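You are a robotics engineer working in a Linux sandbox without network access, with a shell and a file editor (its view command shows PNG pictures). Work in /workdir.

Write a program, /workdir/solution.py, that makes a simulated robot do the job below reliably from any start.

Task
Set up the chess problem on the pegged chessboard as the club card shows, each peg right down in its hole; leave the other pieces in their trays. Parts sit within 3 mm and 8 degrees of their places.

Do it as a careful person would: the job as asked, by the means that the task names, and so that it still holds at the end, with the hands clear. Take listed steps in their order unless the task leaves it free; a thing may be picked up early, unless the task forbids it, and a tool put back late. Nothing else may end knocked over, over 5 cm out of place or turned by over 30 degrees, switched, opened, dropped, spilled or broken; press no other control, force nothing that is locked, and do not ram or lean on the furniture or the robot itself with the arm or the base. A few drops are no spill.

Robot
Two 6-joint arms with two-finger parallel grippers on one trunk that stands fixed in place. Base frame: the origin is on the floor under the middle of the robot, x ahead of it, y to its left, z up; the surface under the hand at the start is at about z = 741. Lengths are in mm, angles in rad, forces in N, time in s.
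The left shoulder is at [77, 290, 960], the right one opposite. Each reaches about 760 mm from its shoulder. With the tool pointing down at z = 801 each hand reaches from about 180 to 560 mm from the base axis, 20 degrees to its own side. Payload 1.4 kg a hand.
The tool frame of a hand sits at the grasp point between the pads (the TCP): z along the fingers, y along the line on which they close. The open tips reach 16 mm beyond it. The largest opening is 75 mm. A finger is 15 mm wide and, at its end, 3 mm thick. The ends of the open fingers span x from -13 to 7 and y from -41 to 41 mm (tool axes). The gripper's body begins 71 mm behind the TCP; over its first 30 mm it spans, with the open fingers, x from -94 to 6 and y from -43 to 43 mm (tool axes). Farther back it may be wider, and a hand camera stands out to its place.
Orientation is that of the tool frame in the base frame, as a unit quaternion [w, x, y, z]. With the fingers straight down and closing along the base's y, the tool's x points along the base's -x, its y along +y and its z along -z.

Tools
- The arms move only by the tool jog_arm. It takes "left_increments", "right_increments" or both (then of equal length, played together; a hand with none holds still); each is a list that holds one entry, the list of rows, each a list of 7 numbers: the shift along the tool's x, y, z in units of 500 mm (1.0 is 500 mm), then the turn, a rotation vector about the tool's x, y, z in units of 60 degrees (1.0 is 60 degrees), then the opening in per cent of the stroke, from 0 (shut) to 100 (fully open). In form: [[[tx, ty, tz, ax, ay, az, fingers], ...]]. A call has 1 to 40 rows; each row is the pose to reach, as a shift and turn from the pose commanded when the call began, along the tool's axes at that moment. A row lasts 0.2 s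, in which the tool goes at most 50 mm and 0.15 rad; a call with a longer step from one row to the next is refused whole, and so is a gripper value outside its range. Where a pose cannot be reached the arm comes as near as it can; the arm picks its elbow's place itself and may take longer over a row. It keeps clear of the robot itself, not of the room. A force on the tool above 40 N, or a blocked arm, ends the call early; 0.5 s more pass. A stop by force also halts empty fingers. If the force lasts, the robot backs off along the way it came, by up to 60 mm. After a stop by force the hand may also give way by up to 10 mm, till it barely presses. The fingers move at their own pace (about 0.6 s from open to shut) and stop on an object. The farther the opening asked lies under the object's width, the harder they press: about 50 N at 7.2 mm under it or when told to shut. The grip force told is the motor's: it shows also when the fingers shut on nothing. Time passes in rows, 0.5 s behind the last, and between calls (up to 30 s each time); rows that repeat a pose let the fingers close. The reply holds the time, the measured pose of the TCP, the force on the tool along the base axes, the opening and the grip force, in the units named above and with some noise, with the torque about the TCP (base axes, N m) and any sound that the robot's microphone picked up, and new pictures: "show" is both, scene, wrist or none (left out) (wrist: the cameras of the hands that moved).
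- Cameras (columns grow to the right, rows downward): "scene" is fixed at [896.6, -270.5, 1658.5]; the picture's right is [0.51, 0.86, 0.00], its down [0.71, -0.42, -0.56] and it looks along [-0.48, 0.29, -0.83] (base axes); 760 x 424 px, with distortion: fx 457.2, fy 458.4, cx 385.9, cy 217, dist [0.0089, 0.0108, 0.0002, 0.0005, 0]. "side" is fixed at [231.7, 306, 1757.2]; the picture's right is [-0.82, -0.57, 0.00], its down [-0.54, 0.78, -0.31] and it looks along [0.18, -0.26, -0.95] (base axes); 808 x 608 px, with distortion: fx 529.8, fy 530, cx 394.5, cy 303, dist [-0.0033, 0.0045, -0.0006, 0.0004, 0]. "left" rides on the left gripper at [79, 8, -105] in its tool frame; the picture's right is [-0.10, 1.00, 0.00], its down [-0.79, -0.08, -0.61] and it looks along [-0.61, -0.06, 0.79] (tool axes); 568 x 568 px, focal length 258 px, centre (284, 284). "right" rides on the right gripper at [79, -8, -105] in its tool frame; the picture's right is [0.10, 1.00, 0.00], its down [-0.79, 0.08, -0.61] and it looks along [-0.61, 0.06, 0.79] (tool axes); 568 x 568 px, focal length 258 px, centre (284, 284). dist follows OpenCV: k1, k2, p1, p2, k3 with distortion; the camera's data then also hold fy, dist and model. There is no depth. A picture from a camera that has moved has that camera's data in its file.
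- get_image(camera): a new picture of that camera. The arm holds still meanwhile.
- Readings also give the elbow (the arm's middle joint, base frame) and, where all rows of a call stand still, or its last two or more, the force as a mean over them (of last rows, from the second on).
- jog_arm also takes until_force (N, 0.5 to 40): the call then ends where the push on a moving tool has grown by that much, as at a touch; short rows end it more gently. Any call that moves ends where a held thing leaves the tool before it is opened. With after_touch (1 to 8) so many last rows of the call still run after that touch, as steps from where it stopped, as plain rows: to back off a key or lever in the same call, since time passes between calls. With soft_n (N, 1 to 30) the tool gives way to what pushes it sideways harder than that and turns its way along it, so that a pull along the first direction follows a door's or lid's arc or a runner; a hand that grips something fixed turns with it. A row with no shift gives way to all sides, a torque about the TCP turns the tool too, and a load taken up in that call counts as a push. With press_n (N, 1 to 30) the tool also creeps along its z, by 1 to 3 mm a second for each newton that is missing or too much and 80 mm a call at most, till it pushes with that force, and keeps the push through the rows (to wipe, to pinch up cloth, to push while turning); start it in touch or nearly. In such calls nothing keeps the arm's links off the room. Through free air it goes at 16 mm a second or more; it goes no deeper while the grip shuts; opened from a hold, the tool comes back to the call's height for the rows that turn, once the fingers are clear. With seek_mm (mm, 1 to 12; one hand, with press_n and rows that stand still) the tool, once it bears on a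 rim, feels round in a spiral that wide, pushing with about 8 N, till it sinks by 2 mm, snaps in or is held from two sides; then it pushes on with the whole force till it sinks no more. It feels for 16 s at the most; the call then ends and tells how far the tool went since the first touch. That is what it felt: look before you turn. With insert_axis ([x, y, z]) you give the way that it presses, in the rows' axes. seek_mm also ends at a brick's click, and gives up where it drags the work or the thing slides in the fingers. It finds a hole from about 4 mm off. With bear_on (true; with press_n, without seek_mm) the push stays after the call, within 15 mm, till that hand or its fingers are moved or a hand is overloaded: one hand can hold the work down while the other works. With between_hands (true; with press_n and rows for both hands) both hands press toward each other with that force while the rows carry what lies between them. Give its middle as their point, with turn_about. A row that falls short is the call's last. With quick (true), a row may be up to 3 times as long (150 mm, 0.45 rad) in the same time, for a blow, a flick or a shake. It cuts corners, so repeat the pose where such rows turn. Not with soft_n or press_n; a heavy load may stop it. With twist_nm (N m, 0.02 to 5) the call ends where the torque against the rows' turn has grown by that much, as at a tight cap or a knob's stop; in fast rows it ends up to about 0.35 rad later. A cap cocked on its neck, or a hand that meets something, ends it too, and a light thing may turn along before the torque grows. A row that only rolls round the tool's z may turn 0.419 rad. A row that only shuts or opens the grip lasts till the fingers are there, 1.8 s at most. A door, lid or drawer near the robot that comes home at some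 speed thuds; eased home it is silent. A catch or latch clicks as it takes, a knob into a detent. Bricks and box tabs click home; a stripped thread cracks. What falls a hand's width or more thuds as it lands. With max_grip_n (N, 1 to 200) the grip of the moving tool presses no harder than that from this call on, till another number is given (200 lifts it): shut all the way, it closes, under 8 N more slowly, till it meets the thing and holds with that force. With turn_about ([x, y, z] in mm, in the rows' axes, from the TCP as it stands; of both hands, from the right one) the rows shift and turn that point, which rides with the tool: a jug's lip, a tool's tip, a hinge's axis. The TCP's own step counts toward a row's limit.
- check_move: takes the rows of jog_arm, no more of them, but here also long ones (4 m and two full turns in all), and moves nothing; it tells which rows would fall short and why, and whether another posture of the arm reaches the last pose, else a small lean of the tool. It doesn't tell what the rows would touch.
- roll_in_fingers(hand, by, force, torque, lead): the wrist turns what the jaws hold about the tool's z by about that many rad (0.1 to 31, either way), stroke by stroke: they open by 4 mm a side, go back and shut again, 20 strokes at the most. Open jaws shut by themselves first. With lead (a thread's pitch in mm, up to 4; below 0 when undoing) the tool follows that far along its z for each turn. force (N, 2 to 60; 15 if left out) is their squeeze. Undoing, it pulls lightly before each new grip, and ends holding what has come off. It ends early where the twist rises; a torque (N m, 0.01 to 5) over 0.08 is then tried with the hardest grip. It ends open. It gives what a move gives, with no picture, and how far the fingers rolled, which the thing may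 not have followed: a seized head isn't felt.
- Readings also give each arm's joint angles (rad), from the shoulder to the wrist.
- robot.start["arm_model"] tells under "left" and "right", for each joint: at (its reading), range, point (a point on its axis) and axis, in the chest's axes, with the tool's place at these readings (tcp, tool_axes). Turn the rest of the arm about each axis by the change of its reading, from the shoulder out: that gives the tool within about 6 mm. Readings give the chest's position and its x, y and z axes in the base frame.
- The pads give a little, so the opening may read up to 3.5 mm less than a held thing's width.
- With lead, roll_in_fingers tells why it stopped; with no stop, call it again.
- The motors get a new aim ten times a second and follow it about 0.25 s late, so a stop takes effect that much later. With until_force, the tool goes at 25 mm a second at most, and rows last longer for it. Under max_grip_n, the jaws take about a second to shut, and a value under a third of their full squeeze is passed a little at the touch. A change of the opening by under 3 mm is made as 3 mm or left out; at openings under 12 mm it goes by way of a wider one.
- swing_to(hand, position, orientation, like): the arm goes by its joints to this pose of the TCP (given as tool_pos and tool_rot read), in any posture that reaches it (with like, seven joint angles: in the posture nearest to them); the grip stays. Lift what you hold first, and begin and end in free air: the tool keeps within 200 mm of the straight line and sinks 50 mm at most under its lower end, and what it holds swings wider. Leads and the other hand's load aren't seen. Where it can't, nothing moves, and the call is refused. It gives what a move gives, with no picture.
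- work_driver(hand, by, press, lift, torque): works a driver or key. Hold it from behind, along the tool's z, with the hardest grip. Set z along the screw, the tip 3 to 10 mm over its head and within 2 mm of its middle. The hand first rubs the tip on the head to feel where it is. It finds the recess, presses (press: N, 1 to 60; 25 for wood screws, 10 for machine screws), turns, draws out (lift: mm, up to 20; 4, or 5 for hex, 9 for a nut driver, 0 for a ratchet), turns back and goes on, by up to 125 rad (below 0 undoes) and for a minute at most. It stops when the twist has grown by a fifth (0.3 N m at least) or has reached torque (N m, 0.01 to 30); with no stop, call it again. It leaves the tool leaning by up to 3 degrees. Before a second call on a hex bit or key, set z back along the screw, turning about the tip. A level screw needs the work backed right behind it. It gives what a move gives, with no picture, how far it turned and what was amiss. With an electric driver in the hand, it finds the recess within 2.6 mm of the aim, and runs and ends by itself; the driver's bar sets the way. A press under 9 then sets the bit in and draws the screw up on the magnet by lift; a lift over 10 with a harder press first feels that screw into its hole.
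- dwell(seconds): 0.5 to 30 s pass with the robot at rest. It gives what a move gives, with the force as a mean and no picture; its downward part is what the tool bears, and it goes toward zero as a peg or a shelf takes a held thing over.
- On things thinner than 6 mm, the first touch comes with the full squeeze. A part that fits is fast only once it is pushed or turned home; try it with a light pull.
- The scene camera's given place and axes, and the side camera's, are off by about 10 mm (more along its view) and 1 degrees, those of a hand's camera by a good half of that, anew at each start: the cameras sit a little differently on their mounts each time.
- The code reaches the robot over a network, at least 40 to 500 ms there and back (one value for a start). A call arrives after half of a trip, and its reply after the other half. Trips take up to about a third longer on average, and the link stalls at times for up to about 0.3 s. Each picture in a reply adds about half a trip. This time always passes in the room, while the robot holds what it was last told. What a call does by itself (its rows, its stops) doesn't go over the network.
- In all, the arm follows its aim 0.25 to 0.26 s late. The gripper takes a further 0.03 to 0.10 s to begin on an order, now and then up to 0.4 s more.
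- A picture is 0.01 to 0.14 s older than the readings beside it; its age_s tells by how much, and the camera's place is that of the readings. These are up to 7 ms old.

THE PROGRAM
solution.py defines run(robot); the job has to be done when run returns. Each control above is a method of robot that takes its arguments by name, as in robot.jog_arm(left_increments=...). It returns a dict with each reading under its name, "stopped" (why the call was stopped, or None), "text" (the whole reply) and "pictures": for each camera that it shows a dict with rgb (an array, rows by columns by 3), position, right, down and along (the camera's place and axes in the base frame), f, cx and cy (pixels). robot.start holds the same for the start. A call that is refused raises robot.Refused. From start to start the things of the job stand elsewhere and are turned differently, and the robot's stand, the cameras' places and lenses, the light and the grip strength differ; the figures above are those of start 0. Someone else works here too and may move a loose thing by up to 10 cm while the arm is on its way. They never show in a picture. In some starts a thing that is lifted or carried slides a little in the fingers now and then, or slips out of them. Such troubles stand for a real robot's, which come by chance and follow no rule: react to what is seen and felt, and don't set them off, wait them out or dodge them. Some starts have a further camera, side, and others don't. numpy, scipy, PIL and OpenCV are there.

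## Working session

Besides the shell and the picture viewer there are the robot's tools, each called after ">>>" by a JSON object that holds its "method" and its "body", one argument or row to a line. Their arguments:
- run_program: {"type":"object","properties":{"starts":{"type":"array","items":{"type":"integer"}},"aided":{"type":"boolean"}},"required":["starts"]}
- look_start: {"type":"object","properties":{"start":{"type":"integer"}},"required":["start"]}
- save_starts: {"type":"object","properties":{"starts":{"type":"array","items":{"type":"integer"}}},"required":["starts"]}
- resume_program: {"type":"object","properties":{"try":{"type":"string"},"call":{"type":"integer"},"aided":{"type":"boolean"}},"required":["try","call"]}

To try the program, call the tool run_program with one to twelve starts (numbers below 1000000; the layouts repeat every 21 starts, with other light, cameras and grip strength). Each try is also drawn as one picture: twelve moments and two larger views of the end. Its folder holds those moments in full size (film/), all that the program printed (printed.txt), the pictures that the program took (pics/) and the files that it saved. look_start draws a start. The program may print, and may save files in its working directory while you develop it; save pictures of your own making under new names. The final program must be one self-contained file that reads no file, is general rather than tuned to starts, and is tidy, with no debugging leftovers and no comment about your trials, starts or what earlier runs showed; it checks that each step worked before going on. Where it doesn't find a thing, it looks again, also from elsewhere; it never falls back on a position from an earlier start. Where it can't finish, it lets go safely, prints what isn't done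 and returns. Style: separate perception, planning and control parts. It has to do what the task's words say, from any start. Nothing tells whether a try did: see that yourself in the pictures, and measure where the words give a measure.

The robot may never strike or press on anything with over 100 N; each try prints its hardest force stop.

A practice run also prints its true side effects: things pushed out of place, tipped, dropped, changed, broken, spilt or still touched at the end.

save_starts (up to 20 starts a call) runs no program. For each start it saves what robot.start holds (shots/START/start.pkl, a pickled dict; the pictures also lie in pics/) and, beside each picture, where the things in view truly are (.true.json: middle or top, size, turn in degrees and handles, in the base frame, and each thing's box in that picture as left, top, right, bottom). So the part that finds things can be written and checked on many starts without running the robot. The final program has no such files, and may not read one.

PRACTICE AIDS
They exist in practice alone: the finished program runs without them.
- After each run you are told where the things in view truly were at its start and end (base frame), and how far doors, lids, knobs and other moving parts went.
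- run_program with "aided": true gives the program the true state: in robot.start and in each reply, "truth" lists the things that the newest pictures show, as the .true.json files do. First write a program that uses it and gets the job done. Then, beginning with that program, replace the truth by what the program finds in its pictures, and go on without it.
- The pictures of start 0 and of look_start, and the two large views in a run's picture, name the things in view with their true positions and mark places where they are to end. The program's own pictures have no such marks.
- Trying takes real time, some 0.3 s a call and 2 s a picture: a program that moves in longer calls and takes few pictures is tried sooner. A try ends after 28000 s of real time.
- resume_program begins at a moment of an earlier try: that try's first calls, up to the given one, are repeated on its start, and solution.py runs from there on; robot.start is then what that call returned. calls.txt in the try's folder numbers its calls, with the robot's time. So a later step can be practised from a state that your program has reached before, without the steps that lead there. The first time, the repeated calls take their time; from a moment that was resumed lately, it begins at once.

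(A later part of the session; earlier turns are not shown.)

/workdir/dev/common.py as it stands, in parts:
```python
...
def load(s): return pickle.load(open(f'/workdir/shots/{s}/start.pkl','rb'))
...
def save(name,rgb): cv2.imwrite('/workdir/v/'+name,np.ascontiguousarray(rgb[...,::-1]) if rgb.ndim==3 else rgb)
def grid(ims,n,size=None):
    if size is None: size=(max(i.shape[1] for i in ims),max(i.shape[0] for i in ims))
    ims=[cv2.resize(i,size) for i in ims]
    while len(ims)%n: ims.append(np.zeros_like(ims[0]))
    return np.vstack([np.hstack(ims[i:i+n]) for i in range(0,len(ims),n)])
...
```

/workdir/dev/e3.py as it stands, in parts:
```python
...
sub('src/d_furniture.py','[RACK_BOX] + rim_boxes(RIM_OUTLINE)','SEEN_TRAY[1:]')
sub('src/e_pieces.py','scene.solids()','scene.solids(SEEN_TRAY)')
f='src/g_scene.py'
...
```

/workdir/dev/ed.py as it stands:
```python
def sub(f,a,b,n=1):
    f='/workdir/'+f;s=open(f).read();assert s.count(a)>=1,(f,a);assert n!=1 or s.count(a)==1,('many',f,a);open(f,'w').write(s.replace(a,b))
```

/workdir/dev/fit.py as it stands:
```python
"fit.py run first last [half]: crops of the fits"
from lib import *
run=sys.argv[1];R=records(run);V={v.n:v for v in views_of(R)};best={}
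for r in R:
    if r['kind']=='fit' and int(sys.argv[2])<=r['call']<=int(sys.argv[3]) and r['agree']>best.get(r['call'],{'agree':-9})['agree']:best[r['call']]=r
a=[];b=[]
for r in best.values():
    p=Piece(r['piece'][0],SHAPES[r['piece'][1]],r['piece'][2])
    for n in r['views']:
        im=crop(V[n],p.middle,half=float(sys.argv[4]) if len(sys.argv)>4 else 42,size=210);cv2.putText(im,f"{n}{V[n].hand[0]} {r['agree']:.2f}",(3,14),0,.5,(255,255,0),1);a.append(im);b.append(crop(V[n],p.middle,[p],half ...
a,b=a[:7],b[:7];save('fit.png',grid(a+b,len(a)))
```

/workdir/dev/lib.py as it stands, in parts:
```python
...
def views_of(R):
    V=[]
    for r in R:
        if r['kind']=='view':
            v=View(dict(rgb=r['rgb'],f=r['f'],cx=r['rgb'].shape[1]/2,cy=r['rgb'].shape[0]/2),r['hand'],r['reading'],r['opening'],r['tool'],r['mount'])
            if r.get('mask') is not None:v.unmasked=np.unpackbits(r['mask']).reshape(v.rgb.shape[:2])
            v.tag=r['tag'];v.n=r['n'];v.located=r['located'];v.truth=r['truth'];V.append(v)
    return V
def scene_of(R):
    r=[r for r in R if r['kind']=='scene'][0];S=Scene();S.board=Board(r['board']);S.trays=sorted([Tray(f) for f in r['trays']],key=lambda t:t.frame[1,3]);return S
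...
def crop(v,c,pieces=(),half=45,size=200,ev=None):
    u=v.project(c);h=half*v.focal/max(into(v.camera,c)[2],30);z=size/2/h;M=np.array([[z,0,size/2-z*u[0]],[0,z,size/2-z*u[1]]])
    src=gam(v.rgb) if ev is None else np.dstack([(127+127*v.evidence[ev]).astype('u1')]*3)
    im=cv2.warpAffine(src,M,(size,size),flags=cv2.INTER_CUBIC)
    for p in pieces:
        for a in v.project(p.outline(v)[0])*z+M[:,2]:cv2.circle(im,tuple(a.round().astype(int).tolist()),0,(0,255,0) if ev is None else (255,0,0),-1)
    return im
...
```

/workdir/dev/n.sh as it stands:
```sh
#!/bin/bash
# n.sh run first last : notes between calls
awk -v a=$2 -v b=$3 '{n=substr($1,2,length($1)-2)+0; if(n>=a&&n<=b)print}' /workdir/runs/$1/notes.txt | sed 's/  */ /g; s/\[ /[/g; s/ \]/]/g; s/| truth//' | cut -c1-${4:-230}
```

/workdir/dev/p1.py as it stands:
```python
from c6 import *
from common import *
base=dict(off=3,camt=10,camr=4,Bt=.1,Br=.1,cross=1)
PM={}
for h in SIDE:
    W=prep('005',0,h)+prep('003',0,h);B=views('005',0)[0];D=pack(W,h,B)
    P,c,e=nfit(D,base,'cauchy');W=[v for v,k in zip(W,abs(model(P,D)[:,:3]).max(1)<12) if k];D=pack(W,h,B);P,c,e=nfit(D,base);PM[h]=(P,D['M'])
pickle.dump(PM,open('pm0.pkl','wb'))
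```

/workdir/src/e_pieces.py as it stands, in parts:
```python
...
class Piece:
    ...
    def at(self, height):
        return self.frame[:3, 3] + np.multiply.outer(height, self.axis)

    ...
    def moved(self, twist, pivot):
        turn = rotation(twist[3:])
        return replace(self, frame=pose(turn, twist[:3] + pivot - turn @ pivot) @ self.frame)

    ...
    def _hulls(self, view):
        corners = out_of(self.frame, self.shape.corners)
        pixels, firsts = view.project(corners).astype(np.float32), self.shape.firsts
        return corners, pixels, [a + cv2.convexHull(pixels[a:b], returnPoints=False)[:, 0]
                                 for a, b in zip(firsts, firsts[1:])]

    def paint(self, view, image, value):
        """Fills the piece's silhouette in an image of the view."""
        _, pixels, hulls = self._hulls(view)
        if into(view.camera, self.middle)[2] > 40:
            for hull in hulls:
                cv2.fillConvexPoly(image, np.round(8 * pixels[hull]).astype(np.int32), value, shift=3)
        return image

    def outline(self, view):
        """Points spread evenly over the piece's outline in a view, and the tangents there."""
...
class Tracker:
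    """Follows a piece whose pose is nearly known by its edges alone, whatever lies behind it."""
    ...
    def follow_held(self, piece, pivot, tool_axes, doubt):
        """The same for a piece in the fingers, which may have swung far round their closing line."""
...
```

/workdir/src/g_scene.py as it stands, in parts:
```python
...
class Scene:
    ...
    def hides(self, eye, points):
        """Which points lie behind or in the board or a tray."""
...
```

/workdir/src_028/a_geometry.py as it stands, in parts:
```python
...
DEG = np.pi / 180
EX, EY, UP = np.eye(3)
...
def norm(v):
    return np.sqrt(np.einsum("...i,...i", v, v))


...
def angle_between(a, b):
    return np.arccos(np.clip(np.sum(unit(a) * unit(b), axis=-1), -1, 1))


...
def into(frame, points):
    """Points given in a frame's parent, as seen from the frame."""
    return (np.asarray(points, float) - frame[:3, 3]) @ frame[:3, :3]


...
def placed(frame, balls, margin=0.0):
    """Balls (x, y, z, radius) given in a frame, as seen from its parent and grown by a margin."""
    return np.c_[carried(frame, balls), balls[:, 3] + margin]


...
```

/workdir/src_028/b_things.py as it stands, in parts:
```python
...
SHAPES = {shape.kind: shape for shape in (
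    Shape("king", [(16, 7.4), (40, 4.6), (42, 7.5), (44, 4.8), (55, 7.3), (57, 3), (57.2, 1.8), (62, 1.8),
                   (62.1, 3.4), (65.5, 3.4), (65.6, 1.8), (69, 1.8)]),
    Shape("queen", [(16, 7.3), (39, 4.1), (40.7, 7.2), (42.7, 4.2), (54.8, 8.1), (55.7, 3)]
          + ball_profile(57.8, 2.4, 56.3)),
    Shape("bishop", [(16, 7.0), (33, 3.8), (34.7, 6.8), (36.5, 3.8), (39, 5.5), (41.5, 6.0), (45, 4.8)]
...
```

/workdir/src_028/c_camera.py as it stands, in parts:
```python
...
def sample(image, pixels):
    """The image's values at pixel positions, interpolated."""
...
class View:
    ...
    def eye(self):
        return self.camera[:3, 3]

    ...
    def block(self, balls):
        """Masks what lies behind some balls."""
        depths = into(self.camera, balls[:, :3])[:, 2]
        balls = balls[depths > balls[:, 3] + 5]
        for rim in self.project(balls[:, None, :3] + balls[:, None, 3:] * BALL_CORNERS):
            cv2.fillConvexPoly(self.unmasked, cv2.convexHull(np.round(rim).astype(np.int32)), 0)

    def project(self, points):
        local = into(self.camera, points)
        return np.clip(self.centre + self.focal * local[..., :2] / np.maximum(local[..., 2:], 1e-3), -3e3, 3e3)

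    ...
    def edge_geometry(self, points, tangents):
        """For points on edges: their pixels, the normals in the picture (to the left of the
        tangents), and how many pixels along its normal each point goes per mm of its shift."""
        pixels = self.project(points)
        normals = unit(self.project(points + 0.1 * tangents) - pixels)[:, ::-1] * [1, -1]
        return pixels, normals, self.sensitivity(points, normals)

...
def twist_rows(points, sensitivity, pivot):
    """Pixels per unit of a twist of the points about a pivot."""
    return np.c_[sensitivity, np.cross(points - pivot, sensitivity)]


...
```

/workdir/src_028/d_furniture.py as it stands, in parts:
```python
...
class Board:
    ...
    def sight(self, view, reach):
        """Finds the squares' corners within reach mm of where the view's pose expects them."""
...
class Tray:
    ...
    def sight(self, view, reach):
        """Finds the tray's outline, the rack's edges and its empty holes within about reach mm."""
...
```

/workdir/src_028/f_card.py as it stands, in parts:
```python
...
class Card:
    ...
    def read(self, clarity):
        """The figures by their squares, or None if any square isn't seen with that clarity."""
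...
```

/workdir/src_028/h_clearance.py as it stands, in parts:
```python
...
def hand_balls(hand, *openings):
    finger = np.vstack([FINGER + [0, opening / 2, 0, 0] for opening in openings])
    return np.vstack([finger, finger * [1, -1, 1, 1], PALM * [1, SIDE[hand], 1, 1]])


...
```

```bash
cd /workdir/dev; export OMP_NUM_THREADS=1 OPENBLAS_NUM_THREADS=1; ./n.sh 028_start102 385 456 220 | grep -v locate; python fit.py 028_start102 400 445 40
```

```text
[388] held 0.62/0.66 open 10.6 pivot [-2.8 0.2 7.5] gamma 52 out 0 dtip [2.1 -0.2 -3.4] tilt 3 tip [-4.7 -3.4 0.8]  d[1.6 -0.3 -0.5] tilt 1 @388
[396] held 0.62/0.66 open 10.6 pivot [-2.9 -0.2 9.] gamma 47 out -1 dtip [-2.2 0.3 4.] tilt 4 tip [5.4 0.2 3.5]  d[4.5 -1.1 -1.9] tilt 1 @396
[404] held 0.61/0.63/0.62/0.56/0.51/0.54 open 10.6 pivot [-3.7 -0.2 9.7] gamma 48 out -1 dtip [-0.1 -0. -0.1] tilt 3 tip [1. 0.6 3.6]  d[4.6 -0.8 -1.7] tilt 1 @404
[411] held 0.64/0.67 open 10.6 pivot [-3.9 -0. 8.9] gamma 58 out -0 dtip [3.1 -0. -5.2] tilt 5 tip [2.4 0.6 -0.9]  d[4.4 -0.9 -1.3] tilt 9 @411
[411] ENTER FAILED
[415] held 0.62/0.59/0.61/0.51/0.46/0.47 open 10.6 pivot [-3.8 -0. 8.6] gamma 60 out -1 dtip [0.8 0.1 -1.3] tilt 9 tip [-7.6 -2.6 -0.5]  d[3.9 -0.9 -1.1] tilt 11 @415
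[421] held 0.65/0.66 open 10.6 pivot [-2.9 -0.1 8.4] gamma 56 out -1 dtip [-0.3 0.1 1.6] tilt 6 tip [0.3 2.6 2.3]  d[3.6 -0.7 -1.2] tilt 11 @421
[428] held 0.67/0.70 open 10.6 pivot [-4.1 0.3 9.2] gamma 62 out -0 dtip [0.4 -0.1 -1.8] tilt 11 tip [1.1 0.9 9.]  d[4.1 -0.3 -0.7] tilt 11 @428
[432] held 0.64/0.64 open 10.6 pivot [-4.1 0.2 9.4] gamma 60 out -0 dtip [-0.4 0. 1.] tilt 10 tip [0.7 0.1 1.2]  d[4.4 -0.1 -1.4] tilt 11 @432
[439] held 0.63/0.69 open 10.6 pivot [-2.1 0.4 5.1] gamma 70 out 0 dtip [4.3 -0.1 -9.3] tilt 17 tip [-1.2 0.8 -1.]  d[-0.3 -0.7 -0.2] tilt 20 @439
[439] ENTER FAILED
[443] held 0.70/0.71 open 10.6 pivot [-3.2 0.1 7.2] gamma 68 out -1 dtip [-1.5 0.3 3.] tilt 17 tip [-7.8 -3.2 0.]  d[2.4 -0.6 -1.2] tilt 23 @443
[446] held 0.78/0.80 open 10.6 pivot [-3.1 0.2 6.8] gamma 59 out -1 dtip [-2.2 0.2 4.3] tilt 7 tip [5.8 -0.1 36.2]  d[4.5 0. -1.3] tilt 21 @446
[450] held 0.66/0.68 open 10.6 pivot [-2.7 0.2 6.] gamma 59 out -1 dtip [0.5 0. -0.9] tilt 8 tip [-0.9 -1.6 14.8]  d[3.3 -0.3 -0.7] tilt 23 @450
[451] over [642.4 -29.6 803.] tilt 50 head 3 roll -1
[456] held 0.66/0.66 open 10.6 pivot [-2.6 0.1 6.1] gamma 58 out -1 dtip [-0.1 -0. 0.4] tilt 8 tip [0.6 -1. 0.7]  d[3.6 -0.6 -0.8] tilt 23 @456
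```

View /workdir/v/fit.png

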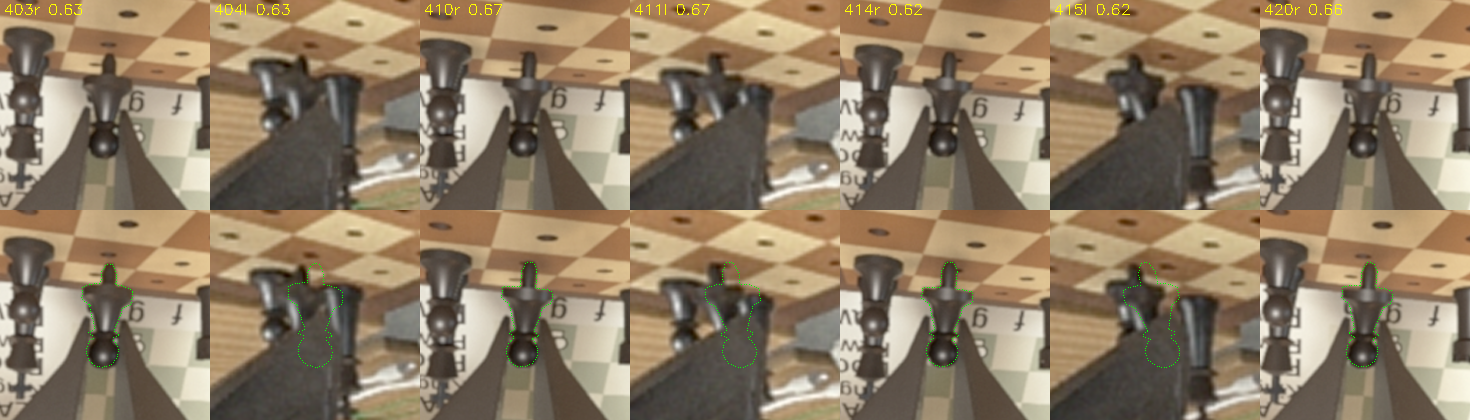

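```bash
cd /workdir/dev; cat hg.py; ls -t *.py | head -20; ls ../held | wc -l; cat ex_held.py; ls /tmp/*.py 2>/dev/null
```

```text
"hg.py part parts: replays the collected held fits"
from lib import *
import lib
if os.environ.get('PATCH'):exec(open(os.environ['PATCH']).read(),vars(lib));from lib import *
o=[];names=[];t0=time.time()
for f in sorted(glob.glob('/workdir/held/*.pk')):
    d=pickle.load(open(f,'rb'));r=d['fit'];vs=views_of(d['views']);S=scene_of([d['scene']]);S.pieces=[Piece(a,SHAPES[k],F) for a,k,F in r['others']];p=Piece(r['piece'][0],SHAPES[r['piece'][1]],r['prior'])
    new,ag=Tracker(S,vs,p).follow_held(p,r['pivot'],r['axes'],r['spreads'][0]/2.5)
    o.append((d['bad'],norm(new.middle-d['c']),abs(angle_between(new.axis,UP)/DEG-d['tilt']),ag));names.append(f.split('/')[-1][:-3])
o=np.array(o);pickle.dump((names,o),open(f'/tmp/hg_{sys.argv[1]}.pk','wb'))
for b in(1,0):
    x=o[o[:,0]==b];print(sys.argv[1],'bad' if b else 'good',len(x),'mean',x[:,1:].mean(0),'off',((x[:,1]>2.4)|(x[:,2]>4.5)).sum(),'far off',((x[:,1]>3.5)|(x[:,2]>8)).sum(),'unseen',(x[:,3]<Tracker.GOOD_FIT).sum(),f'{time.time()-t0:.0f}s')
hook.py
q59.py
q58.py
q57.py
ex_calls.py
q52.py
q56.py
q55.py
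q54.py
q53.py
ex_surv.py
pa2.py
pa1.py
ex_cloth.py
q51.py
q50.py
q46.py
hg.py
ex_held.py
fm.py
142
"collects two-view held fits: all bad ones and some good ones"
from lib import *
import collections
rng=np.random.default_rng(1);os.makedirs('/workdir/held',exist_ok=True)
for run in sys.argv[1:]:
    R=records(run);V={r['n']:r for r in R if r['kind']=='view'};G=collections.defaultdict(list);FT={};TT={};SC={};sc=None
    for r in R:
        if r['kind']=='scene':sc=r
        for t in (r.get('reply') or {}).get('truth') or []:
            if 'chessboard' in t['name']:FT={**FT,t['name']:t}
        if r['kind']=='fit' and len(r['views'])==2 and r['spreads'][0]>r['spreads'][1]*1.2:G[r['call']].append(r);TT[r['call']]=FT;SC[r['call']]=sc
    k0=0
    for n,g in G.items():
        r=g[0];vs=[V.get(k) for k in r['views']];S=scene_of([SC[n]]);p=Piece(r['piece'][0],SHAPES[r['piece'][1]],r['prior'])
        if None in vs:continue
        ts=[t for v in vs for t in v['truth'] or [] if t['name']==f'{p.colour} pegged {p.shape.kind}']
        if not ts:continue
        t=min(ts,key=lambda t:norm(to_world(S,TT[n],t['centre'])-p.middle));c=to_world(S,TT[n],t['centre'])
        if norm(c-p.middle)>15:continue
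        k=int(np.argmax([a['agree']-.12*angle_between(a['piece'][2][:3,2],p.axis) for a in g]));old=replace(p,frame=g[k]['piece'][2])
        bad=norm(old.middle-c)>2.4 or abs(angle_between(old.axis,UP)/DEG-t['tilt'])>4.5
        if bad or rng.random()<.1:pickle.dump(dict(fit=r,views=vs,scene=SC[n],c=c,tilt=t['tilt'],bad=bad),open(f'/workdir/held/{run}_{n}.pk','wb'));k0+=1
    print(run,k0,end='; ',flush=True)
/tmp/p1.py
```

```bash
cd /workdir/dev; export OMP_NUM_THREADS=1 OPENBLAS_NUM_THREADS=1; cat /tmp/p1.py; (python ex_held.py 028_start{100,101,102,103,104,105} & python ex_held.py 028_start{106,107,108,109,110,29}; wait); echo; python hg.py base
```

```text
NEUTRAL=float(os.environ.get('NEU',0.3))
def _improve(self, piece, pivot, ways, change, scatters):
    for scatter in scatters:
        rows, strengths = self._across_outline(piece.moved(ways @ change, pivot), pivot + ways[:3] @ change)
        rows = rows @ ways
        if len(rows) < 15:
            return 0.0, change
        if scatter:
            trials = scatter * self.TRIALS
            worth = ndimage.gaussian_filter1d(strengths / (strengths + 15), 1 + 3 * scatter)
            steps = np.clip(2 * (trials @ rows.T - self.STEPS[0]) + 0.5, 0, len(self.STEPS) - 1).astype(int)
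            scores = worth[np.arange(len(rows)), steps].mean(1) - self.STIFFNESS * norm(change + trials)**2
            change = change + trials[scores.argmax()]
        else:
            nearby = strengths * np.exp(-(self.STEPS / 1.8)**4)
            peaks = np.maximum(nearby - 0.7 * nearby.max(1, keepdims=True), 1e-6)
            miss, strength = peaks @ self.STEPS / peaks.sum(1), np.minimum(nearby.max(1) / 14, 1)
            weighted = rows.T * strength / (1 + (miss / 0.8)**2)
            change = change + np.linalg.solve(weighted @ rows + 8 * np.eye(6), 1.3 * weighted @ miss - 4 * change)
    return (np.sum(strength * np.exp(-(miss / 0.8)**2))+NEUTRAL*(self.count-len(miss))) / (self.count + 10) - self.STIFFNESS * change @ change, change
_i=Tracker.__init__
def _init(self,scene,views,piece):_i(self,scene,views,piece);self.count=len(self._across_outline(piece,piece.middle)[0])
Tracker._improve=_improve;Tracker.__init__=_init
028_start106 3; 028_start100 4; 028_start101 6; 028_start107 9; 028_start108 3; 028_start102 25; 028_start109 5; 028_start103 9; 028_start110 9; 028_start104 4; 028_start29 13; 028_start105 10; 
base bad 100 mean [3.87 6.49 0.66] off 100 far off 66 unseen 0 186s
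base good 142 mean [1.04 0.83 0.73] off 0 far off 0 unseen 0 186s
```

```bash
cd /workdir/dev; export OMP_NUM_THREADS=1 OPENBLAS_NUM_THREADS=1; cat > hv.py <<'E'
"hv.py result step offset: pictures of bad held fits"
from lib import *
import lib
if os.environ.get('PATCH'):exec(open(os.environ['PATCH']).read(),vars(lib));from lib import *
names,o=pickle.load(open(f'/tmp/hg_{sys.argv[1]}.pk','rb'));ims=[]
import collections
bad=[n for n,x in zip(names,o) if x[1]>3.5 or x[2]>8];print(collections.Counter(n.rsplit('_',1)[0] for n in bad))
for n in bad[int(sys.argv[3])::int(sys.argv[2])][:15]:
    d=pickle.load(open(f'/workdir/held/{n}.pk','rb'));r=d['fit'];vs=views_of(d['views']);S=scene_of([d['scene']]);S.pieces=[Piece(a,SHAPES[k],F) for a,k,F in r['others']];p=Piece(r['piece'][0],SHAPES[r['piece'][1]],r['prior'])
    T=Tracker(S,vs,p);new,ag=T.follow_held(p,r['pivot'],r['axes'],r['spreads'][0]/2.5)
    print(n,new.middle-d['c'],round(angle_between(new.axis,UP)/DEG),d['tilt'],round(ag,2))
    for v in vs:
        v.rgb=v.rgb.copy();v.rgb[...,2]=np.where(T.free[v]>0,v.rgb[...,2],np.minimum(v.rgb[...,2].astype(int)+50,255));ims.append(crop(v,new.middle,[new],half=new.shape.length*.7,size=250))
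save('q50.png',grid(ims,6,(250,250)))
E
python hv.py base 4 0
```

```text
Counter({'028_start102': 20, '023_start5': 6, '028_start103': 6, '026_start26': 5, '023_start16': 4, '026_start13': 4, '028_start110': 4, '026_start16': 3, '028_start107': 3, '023_start14': 2, '025_start13': 2, '026_start40': 2, '026_start31': 1, '026_start38': 1, '028_start101': 1, '028_start108': 1, '028_start109': 1})
023_start14_478 [ 3.92 -6.14 -1.16] 19 0 0.58
023_start16_917 [-0.15 -1.48  0.81] 10 22 0.65
023_start5_369 [ 3.59  6.81 -0.29] 12 1 0.58
025_start13_268 [ 3.8   0.5  -1.56] 1 3 0.72
026_start13_271 [ 4.71 -0.06 -1.36] 2 3 0.64
026_start16_559 [ 4.42  1.15 -0.59] 5 20 0.67
026_start26_783 [-1.1   3.71 -3.8 ] 8 21 0.76
026_start40_306 [ 1.35 -1.71 -1.31] 1 12 0.64
028_start102_108 [ 5.61  4.27 -9.56] 3 2 0.53
028_start102_396 [ 4.46 -1.1  -1.93] 4 1 0.66
028_start102_421 [ 3.62 -0.74 -1.19] 6 11 0.66
028_start102_456 [ 3.64 -0.64 -0.82] 8 23 0.66
028_start102_474 [ 3.78 -0.62 -1.09] 22 27 0.67
028_start103_614 [-1.49  0.81 -0.4 ] 19 7 0.69
028_start103_671 [-1.84  0.3  -1.71] 1 11 0.56
```

View /workdir/v/q50.png

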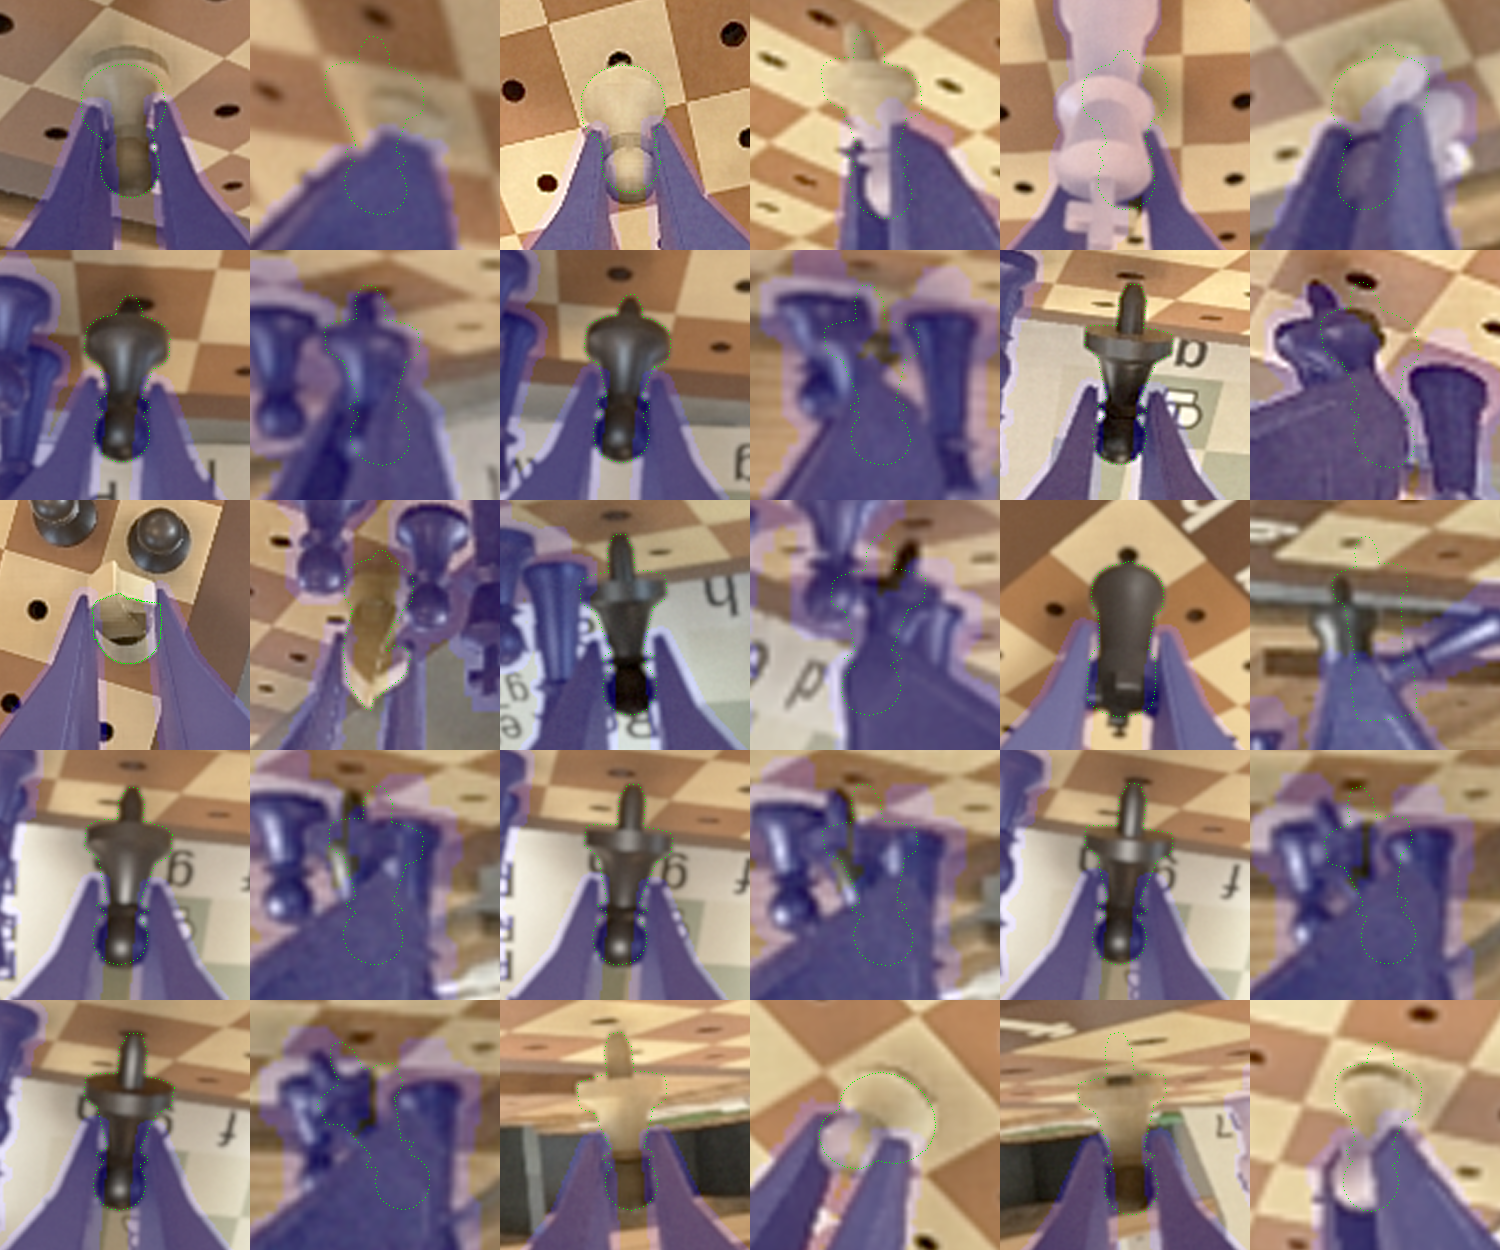

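```bash
cd /workdir/dev; export OMP_NUM_THREADS=1 OPENBLAS_NUM_THREADS=1; cat ../src/b_things.py; sed -n 35,110p ../src/c_camera.py
```

```text
# The open left gripper's outline as its camera sees it (tool frame), how each corner follows
# the opening, and the corners at which a sharp edge to the next one begins.
GRIPPER_CORNERS = np.array([
    [6.3, -62.33, -65.41], [6.3, -62.2, -52.7], [6.3, -44.74, -10.89], [6.3, -40.05, 16.0],
    [6.3, -37.38, 16.0], [-4.89, -37.38, 16.0], [-17.58, -37.55, 2.76], [-55.01, -40.2, -37.84],
    [-1.38, -15.13, -68.75], [-1.19, -3.19, -68.86], [6.3, 2.5, -74.58], [6.3, 2.44, -68.06],
    [6.3, 6.12, -62.39], [6.3, 25.05, -62.42], [-44.89, 39.36, -27.56], [-17.58, 37.55, 2.76],
    [-4.89, 37.38, 16.0], [6.3, 37.38, 16.0], [6.3, 40.05, 16.0], [6.3, 44.74, -10.89],
    [6.3, 60.4, -48.82], [6.3, 60.54, -53.16], [6.3, 60.57, -68.12]])
GRIPPER_TRAVEL = np.array([-0.5] * 8 + [0.0] * 2 + [0.5] * 13)
GRIPPER_EDGES = np.array([0, 1, 2, 3, 4, 5, 6, 8, 10, 12, 14, 15, 16, 17, 18, 19, 21])


def gripper_outline(hand, opening):
    return (GRIPPER_CORNERS + np.outer(GRIPPER_TRAVEL * (opening - FULL_OPENING), EY)) * [1, SIDE[hand], 1]


# ======================================================================================
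# The things of the job. The frames of board and trays lie on the table, under their middles.
# ======================================================================================

TABLE = 741.0  # All heights count from the table; what it differs from this goes into the arms' errors.
SQUARE, BOARD_HALF, BOARD_TOP = 30.0, 140.0, 22.0
TRAY_HALF = np.array([130.0, 155.0])
TRAY_FLOOR, RIM_TOP, RIM_WIDTH = 5.0, 10.7, 4.0
RIM_OUTLINE = 9.0  # The height at which the outline of the rounded rim is seen.
RACK_MIDDLE, RACK_HALF, RACK_TOP = np.array([0.0, -30.0]), np.array([90.0, 65.0]), 17.0
RACK_HOLES = lattice([-60, 0, 60], [-65, 5], [RACK_TOP])
HOLE_RADIUS, PEG_LENGTH = 3.2, 10.0
COLOURS = ("white", "black")
SQUARES = [file + rank for file in "abcdefgh" for rank in "12345678"]


def box(middle, half, top):
    """The low and high corner of a box that stands on the table."""
    return np.r_[np.subtract(middle, half), 0.0], np.r_[np.add(middle, half), top]


def tray_boxes(rim_top):
    """A tray's floor, its rack and the four sides of its rim."""
    return [box([0, 0], TRAY_HALF, TRAY_FLOOR), box(RACK_MIDDLE, RACK_HALF, RACK_TOP)] + [
        box(way * (TRAY_HALF - RIM_WIDTH / 2), np.where(way, RIM_WIDTH / 2, TRAY_HALF), rim_top)
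        for way in np.array([[1, 0], [-1, 0], [0, 1], [0, -1]])]


BOARD_BOX, SOLID_TRAY, SEEN_TRAY = box([0, 0], BOARD_HALF, BOARD_TOP), tray_boxes(RIM_TOP), tray_boxes(RIM_OUTLINE)


def ball_profile(middle, radius, start):
    angles = np.linspace(np.arcsin((start - middle) / radius), 1.4, 9)
    return list(zip(middle + radius * np.sin(angles), radius * np.cos(angles)))


class Shape:
    """A kind of piece. Its frame sits at the peg's tip, with z up its axis. It is turned to a
    profile of (height, radius); slabs of (half thickness, [(height, x)]) are added to that."""

    FOOT = [(0, 1.4), (3, 2.9), (10, 2.9), (10.01, 9.5), (14, 9.5)]

    def __init__(self, kind, profile, slabs=()):
        self.kind, self.profile, self.round = kind, np.array(self.FOOT + profile, float), not slabs
        edges = np.diff(self.profile, axis=0)
        hollow = 1 + np.flatnonzero(edges[:-1, 0] * edges[1:, 1] > edges[:-1, 1] * edges[1:, 0])
        circle = about(UP, np.arange(28) * np.pi / 14)[:, :, 0] * 1.004
        self.parts = [np.vstack([radius * circle + height * UP for height, radius in self.profile[first:last + 1]])
                      for first, last in zip(np.r_[0, hollow], np.r_[hollow, len(edges)])]
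        self.parts += [np.array([[x, y, height] for height, x in outline for y in (-half, half)], float)
                       for half, outline in slabs]
        self.corners = np.vstack(self.parts)
        self.firsts = np.cumsum([0] + [len(part) for part in self.parts])
        self.length = self.corners[:, 2].max()
        self.rolls = [0.0] if self.round else np.arange(30, 360, 60) * DEG

    @cached_property
    def _faces(self):
        return [np.unique(ConvexHull(part).equations.round(4), axis=0) for part in self.parts]

    def contains(self, points):
        return np.any([(points @ faces[:, :3].T + faces[:, 3]).max(-1) < 0 for faces in self._faces], axis=0)

    @cached_property
    def filling(self):
        """Points a millimetre apart all through the piece."""
        points = lattice(np.arange(-11, 12), np.arange(-10, 11), np.arange(0.5, self.length))
        return points[self.contains(points)]

    @cached_property
    def balls(self):
        """Balls along the axis that hold the piece."""
        heights = np.linspace(3, self.length - 3, int(self.length / 6))
        return np.array([[0, 0, height, 1 + norm(self.filling[np.abs(self.filling[:, 2] - height) < 3, :2]).max()]
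                         for height in heights])

    @cached_property
    def resting_tilt(self):
        """How far the axis is from the vertical when the piece lies on its flank."""
        head = self.corners[self.corners[:, 2] > 25]
        return np.pi / 2 + np.arctan((9.5 - head[:, 1]) / (head[:, 2] - 14)).min()

    def width_at(self, height):
        """The width that pads meet round a height."""
        return 2 * norm(self.filling[np.abs(self.filling[:, 2] - height) < 6, :2]).max()

    @cached_property
    def _distances(self):
        outside = np.ones((31, 31, int(self.length) + 8), bool)
        outside[tuple((self.filling + [15, 15, 3.5]).round().astype(int).T)] = False
        return np.where(outside, ndimage.distance_transform_edt(outside) - 0.4,
                        0.6 - ndimage.distance_transform_edt(~outside))

    def gap(self, points):
        """How far points lie outside the piece; below zero inside it."""
        cells = points + [15, 15, 3.5]
        inner = np.clip(cells, 0, np.array(self._distances.shape) - 1)
        gap = norm(cells - inner)
        near = gap < 20
        gap[near] += ndimage.map_coordinates(self._distances, inner[near].T, order=1)
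        gap[~near] += 4
        return gap


SHAPES = {shape.kind: shape for shape in (
    Shape("king", [(16, 7.4), (40, 4.6), (42, 7.5), (44, 4.8), (55, 7.3), (57, 3), (57.2, 1.8), (62, 1.8),
                   (62.1, 3.4), (65.5, 3.4), (65.6, 1.8), (69, 1.8)]),
    Shape("queen", [(16, 7.3), (39, 4.1), (40.7, 7.2), (42.7, 4.2), (54.8, 8.1), (55.7, 3)]
          + ball_profile(57.8, 2.4, 56.3)),
    Shape("bishop", [(16, 7.0), (33, 3.8), (34.7, 6.8), (36.5, 3.8), (39, 5.5), (41.5, 6.0), (45, 4.8)]
          + ball_profile(51.2, 2.0, 49.9)),
    Shape("rook", [(16, 7.4), (34, 5.8), (35.5, 8.1), (42.5, 8.1), (45.8, 7.7)]),
    Shape("pawn", [(16, 6.5), (25.3, 3.6), (26.8, 5.8)] + ball_profile(33.4, 6.0, 28.3)),
    Shape("knight", [(16, 7.6), (19.3, 7.0)],
          [(4.0, [(19.3, 5.2), (48.8, 1.0), (48.8, 0), (41, -6), (31, -8), (19.3, -6.4)]),
           (3.4, [(45, 2.2), (36, 9.8), (33, 8.6), (32.3, 5.5), (38, 1)])]))}
class View:
    """One picture of a hand camera, with the best estimate of the tool's pose at that moment."""

    def __init__(self, picture, hand, reading, opening, tool, mount):
        self.rgb = np.asarray(picture["rgb"], np.uint8)
        self.focal = float(picture["f"])
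        self.centre = np.array([picture["cx"], picture["cy"]], float) - 0.5
        self.hand, self.reading, self.opening = hand, reading, opening
        self.tool, self.mount = tool, mount
        self.located = []  # The landmarks by which the pose is known.
        self.evidence = None

    @property
    def camera(self):
        return self.tool @ self.mount

    @property
    def eye(self):
        return self.camera[:3, 3]

    @cached_property
    def colour(self):
        return self.rgb.astype(np.float32)

    @cached_property
    def grey(self):
        return np.ascontiguousarray(self.colour[..., 1])

    @cached_property
    def unmasked(self):
        """Nonzero where neither the picture's border nor the camera's own gripper is."""
        outline = self.project(out_of(self.tool, gripper_outline(self.hand, self.opening)))
        height, width = self.rgb.shape[:2]
        corners = [[width / 2 + SIDE[self.hand] * width * k, height + 150] for k in (0.5, -0.5)]
        mask = np.ones((height, width), np.uint8)
        cv2.fillPoly(mask, [np.round(np.vstack([outline, corners])).astype(np.int32)], 0)
        mask[:2] = mask[-2:] = mask[:, :2] = mask[:, -2:] = 0
        return cv2.erode(mask, cv2.getStructuringElement(cv2.MORPH_ELLIPSE, (7, 7)))

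    def block(self, balls):
        """Masks what lies behind some balls."""
        depths = into(self.camera, balls[:, :3])[:, 2]
        balls = balls[depths > balls[:, 3] + 5]
        for rim in self.project(balls[:, None, :3] + balls[:, None, 3:] * BALL_CORNERS):
            cv2.fillConvexPoly(self.unmasked, cv2.convexHull(np.round(rim).astype(np.int32)), 0)

    def project(self, points):
        local = into(self.camera, points)
        return np.clip(self.centre + self.focal * local[..., :2] / np.maximum(local[..., 2:], 1e-3), -3e3, 3e3)

    def rays(self, pixels):
        flat = (pixels - self.centre) / self.focal
        return unit(np.concatenate([flat, np.ones_like(flat[..., :1])], -1) @ self.camera[:3, :3].T)

    def shows(self, points):
        return sample(self.unmasked, self.project(points)) > 0

    def edge_geometry(self, points, tangents):
        """For points on edges: their pixels, the normals in the picture (to the left of the
        tangents), and how many pixels along its normal each point goes per mm of its shift."""
        pixels = self.project(points)
        normals = unit(self.project(points + 0.1 * tangents) - pixels)[:, ::-1] * [1, -1]
        return pixels, normals, self.sensitivity(points, normals)

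    def sensitivity(self, points, normals):
        camera = self.camera
        local = into(camera, points)
        depth = np.maximum(local[:, 2:], 1.0)
        slope = np.c_[normals, -np.sum(normals * local[:, :2], 1, keepdims=True) / depth]
        return (slope * self.focal / depth) @ camera[:3, :3].T

    def from_above(self, image, xs, ys, height):
        """The image laid onto a level plane (rows along x, columns along y), and where it holds."""
        pixels = self.project(lattice(xs, ys, [height])).reshape(len(xs), len(ys), 2)
        return sample(image, pixels), sample(self.unmasked, pixels) > 0
```

```bash
cd /workdir/dev; export OMP_NUM_THREADS=1 OPENBLAS_NUM_THREADS=1; python - <<'E'
from ed import sub
sub('src/e_pieces.py','''        """Fills the piece's silhouette in an image of the view."""
        _, pixels, hulls = self._hulls(view)
        if into(view.camera, self.middle)[2] > 40:
            for hull in hulls:
''','''        """Fills the piece's silhouette in an image of the view; a standing piece's peg is out of sight."""
        _, pixels, hulls = self._hulls(view)
        if into(view.camera, self.middle)[2] > 40:
            for hull in hulls[1:] if self.upright else hulls:
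''')
E
cat > /tmp/p2.py <<'E'
# equal weight for both views
_ao=Tracker._across_outline
def _across_outline(self, piece, pivot):
    rows, strengths = [], []
    for view, free in self.free.items():
        points, tangents = piece.outline(view)
        keep = (sample(free, view.project(points)) > 0) & ~self.scene.hides(view.eye, points)
        pixels, normals, sensitivity = view.edge_geometry(points[keep], tangents[keep])
        pixels = pixels[:, None] + self.STEPS[:, None] * normals[:, None]
        rise = sample(view.colour, pixels + normals[:, None]) - sample(view.colour, pixels - normals[:, None])
        if piece.colour == "black":
            rise = np.maximum(rise, np.minimum(-0.2 * rise,4))
        k=np.where((points[keep]-piece.at(0.))@piece.axis<10,2,1)
        rows.append(np.repeat(twist_rows(points[keep], sensitivity, pivot),k,0))
        strengths.append(np.repeat(np.maximum(norm(rise) - 4, 0) * sample(free, pixels),k,0))
    return np.vstack(rows), np.vstack(strengths)
Tracker._across_outline=_across_outline
E
(python hg.py nopeg & PATCH=/tmp/p2.py python hg.py peg2; wait); cat ../src/h_clearance.py | head -70
```

```text
nopeg bad 100 mean [3.39 5.9  0.66] off 90 far off 53 unseen 0 180s
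nopeg good 142 mean [1.04 0.83 0.73] off 0 far off 0 unseen 0 180s
peg2 bad 100 mean [2.67 4.95 0.67] off 71 far off 36 unseen 0 184s
peg2 good 142 mean [1.03 0.8  0.74] off 1 far off 0 unseen 0 184s
# ======================================================================================
# Planning: room for the hand. Bodies are lists of balls (x, y, z, radius).
# ======================================================================================

def finger_section(z):
    """Where a finger's back is at a place along the tool, and how thick the finger is there."""
    return (np.interp(z, [-57, -38, 2.8, FINGERTIP], [-92, -55, -18.5, TIP_BACK]),
            np.interp(z, [-55, -11, FINGERTIP], [25, 7.5, 3.1]))


def finger_edges(opening):
    """Points along the outer edges of the fingers' ends, and all across the gap that their tips sweep."""
    z = FINGERTIP - np.arange(0, 17, 2.0)
    back, thickness = finger_section(z)
    edges = [np.c_[x, side * (opening / 2 + thickness), z]
             for x in (back, np.full(len(z), TIP_FRONT)) for side in (-1, 1)]
    across = np.linspace(-1, 1, 3 + int(opening / RIM_WIDTH)) * (opening / 2 + thickness[0])
    return np.vstack(edges + [lattice([TIP_BACK, 0, TIP_FRONT], across, [FINGERTIP])])


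def finger_balls():
    """The wedge of the finger on the tool's +y side, with its pad at y = 0."""
    balls = [[x, y, FINGERTIP, 0] for x in (TIP_BACK, TIP_FRONT) for y in (0, 3.1)]
    for z in (15.7, 11.8, 7.5, 2.8, -3, -10, -18, -27, -37, -48, -60):
        back, radius = np.divide(finger_section(z), [1, 2])
        first, last = back + 1.35 * radius, TIP_FRONT - radius
        balls += [[x, radius, z, radius] for x in np.linspace(first, last, 2 + int((last - first) / (3 + radius)))]
    return np.array(balls)


FINGER = finger_balls()
PALM = np.vstack([np.c_[lattice([-78, -55, -32, -10], [-48, -24, 0, 24, 48], [-86]), np.full(20, 18)],
                  [[-44, 0, z, 38] for z in (-115, -140, -170)],
                  [[x, 7, -120, 12] for x in (10, 30, 50, 68)], [[86, 7, -114, 19]]])


def hand_balls(hand, *openings):
    finger = np.vstack([FINGER + [0, opening / 2, 0, 0] for opening in openings])
    return np.vstack([finger, finger * [1, -1, 1, 1], PALM * [1, SIDE[hand], 1, 1]])


def link_middles(hand, tools):
    """The middles of balls of LINK_RADIUS along the arm, from its shoulder to its wrist."""
    places = arm_chain(hand, joints_for(hand, tools)[0])[0][..., 1:5, :]
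    shares = np.arange(1, 5)[:, None, None] / 4
    middles = places[..., None, :-1, :] * (1 - shares) + places[..., None, 1:, :] * shares
    return middles.reshape(tools.shape[:-2] + (-1, 3))


def free_width(scene, hand):
    """How far the free space reaches to a hand's side: furniture may stand beside the table."""
    if len(scene.trays) < 2:
        return 1e3
    return max(SIDE[hand] * tray.frame[1, 3] for tray in scene.trays) + 265


def parked(scene, hand):
    return pose(facing(0.0), [290, min(350, free_width(scene, hand) - 95) * SIDE[hand], TABLE + 200])


class Room:
    """The free space for one arm, as the scene and the other arm leave it. With no pose given,
    the other arm is taken to be somewhere about its parking place."""

    LINK_RADIUS, BETWEEN_ARMS = 45.0, 45.0

    def __init__(self, scene, eye, other_tool=None, ignore=()):
        self.scene, self.eye, self.hand = scene, eye, eye.hand
        self.pieces = [piece for piece in scene.pieces if piece not in ignore] + list(filter(scene.is_seated, scene.lost))
        other, margin = OTHER[self.hand], self.BETWEEN_ARMS
```

```bash
cd /workdir/dev; export OMP_NUM_THREADS=1 OPENBLAS_NUM_THREADS=1; grep -n BALL_CORNERS ../src/*.py | head -1; cat > /tmp/p3.py <<'E'
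E_=lambda k,d:float(os.environ.get(k,d))
PEG,POL,MARG,DIL,NEU,SAT=int(E_('PEG',2)),E_('POL',4),E_('MARG',2),int(E_('DIL',5)),E_('NEU',-1),E_('SAT',15)
def _across_outline(self, piece, pivot):
    rows, strengths = [], []
    for view, free in self.free.items():
        points, tangents = piece.outline(view)
        keep = (sample(free, view.project(points)) > 0) & ~self.scene.hides(view.eye, points)
        pixels, normals, sensitivity = view.edge_geometry(points[keep], tangents[keep])
        pixels = pixels[:, None] + self.STEPS[:, None] * normals[:, None]
        rise = sample(view.colour, pixels + normals[:, None]) - sample(view.colour, pixels - normals[:, None])
        if piece.colour == "black":
            rise = np.maximum(rise, np.minimum(-0.2 * rise,POL))
        k=np.where((points[keep]-piece.at(0.))@piece.axis<10,PEG,1)
        rows.append(np.repeat(twist_rows(points[keep], sensitivity, pivot),k,0))
        strengths.append(np.repeat(np.maximum(norm(rise) - 4, 0) * sample(free, pixels),k,0))
    return np.vstack(rows), np.vstack(strengths)
Tracker._across_outline=_across_outline
def _init(self, scene, views, piece):
    if MARG!=2:
        a,b=views;del b.unmasked;b.block(placed(a.tool,hand_balls(a.hand,a.opening),MARG))
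    self.scene, self.free = scene, {}
    others = [other for other in scene.pieces if norm(other.middle - piece.middle) > 12]
    for view in views:
        taken = np.zeros_like(view.unmasked)
        for other in others:
            if other.colour == piece.colour or norm(other.middle - view.eye) < norm(piece.middle - view.eye):
                other.paint(view, taken, 1)
        self.free[view] = view.unmasked * (1 - cv2.dilate(taken, np.ones((DIL, DIL), np.uint8)))
    self.count=len(self._across_outline(piece,piece.middle)[0])
Tracker.__init__=_init
def _improve(self, piece, pivot, ways, change, scatters):
    for scatter in scatters:
        rows, strengths = self._across_outline(piece.moved(ways @ change, pivot), pivot + ways[:3] @ change)
        rows = rows @ ways
        if len(rows) < 15:
            return 0.0, change
        if scatter:
            trials = scatter * self.TRIALS
            worth = ndimage.gaussian_filter1d(strengths / (strengths + SAT), 1 + 3 * scatter)
            steps = np.clip(2 * (trials @ rows.T - self.STEPS[0]) + 0.5, 0, len(self.STEPS) - 1).astype(int)
            scores = worth[np.arange(len(rows)), steps].mean(1) - self.STIFFNESS * norm(change + trials)**2
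            change = change + trials[scores.argmax()]
        else:
            nearby = strengths * np.exp(-(self.STEPS / 1.8)**4)
            peaks = np.maximum(nearby - 0.7 * nearby.max(1, keepdims=True), 1e-6)
            miss, strength = peaks @ self.STEPS / peaks.sum(1), np.minimum(nearby.max(1) / 14, 1)
            weighted = rows.T * strength / (1 + (miss / 0.8)**2)
            change = change + np.linalg.solve(weighted @ rows + 8 * np.eye(6), 1.3 * weighted @ miss - 4 * change)
    if NEU<0:return np.sum(strength * np.exp(-(miss / 0.8)**2)) / (len(miss) + 10) - self.STIFFNESS * change @ change, change
    return (np.sum(strength * np.exp(-(miss / 0.8)**2))+NEU*(self.count-len(miss))) / (self.count + 10) - self.STIFFNESS * change @ change, change
Tracker._improve=_improve
E
export PATCH=/tmp/p3.py; ( (MARG=0.8 DIL=3 python hg.py tight; PEG=3 MARG=0.8 DIL=3 python hg.py tight3;  PEG=1 MARG=0.8 DIL=3 python hg.py tight1) & (MARG=0.8 DIL=3 NEU=0.35 python hg.py tightneu;  MARG=0.8 DIL=3 POL=0 python hg.py tightpol0; MARG=0.0 DIL=3  python hg.py tight00); wait) > /tmp/o1 2>&1; cat /tmp/o1
```

```text
../src/a_geometry.py:118:BALL_CORNERS = unit(lattice(*[[-1, 0, 1]] * 3))
Still running in the background as job /tmp/bash_jobs.1000/6955b754c103 (pid 11281).
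```

```bash
cat /tmp/o1
```

```text
tight bad 100 mean [2.37 4.06 0.67] off 53 far off 28 unseen 0 232s
tight good 142 mean [1.03 0.83 0.74] off 1 far off 0 unseen 0 232s
tightneu bad 100 mean [2.7  5.4  0.67] off 59 far off 36 unseen 0 240s
tightneu good 142 mean [1.12 0.92 0.74] off 3 far off 2 unseen 0 240s
tight3 bad 100 mean [2.3  4.35 0.68] off 52 far off 29 unseen 0 222s
tight3 good 142 mean [1.04 0.9  0.74] off 2 far off 0 unseen 0 222s
tightpol0 bad 100 mean [2.39 3.88 0.67] off 53 far off 27 unseen 0 223s
tightpol0 good 142 mean [1.03 0.83 0.74] off 1 far off 0 unseen 0 223s
tight1 bad 100 mean [3.1  5.02 0.65] off 67 far off 40 unseen 0 220s
tight1 good 142 mean [1.05 0.8  0.73] off 2 far off 0 unseen 0 220s
tight00 bad 100 mean [2.38 4.7  0.67] off 55 far off 31 unseen 0 227s
tight00 good 142 mean [1.01 0.79 0.73] off 0 far off 0 unseen 0 227s
```

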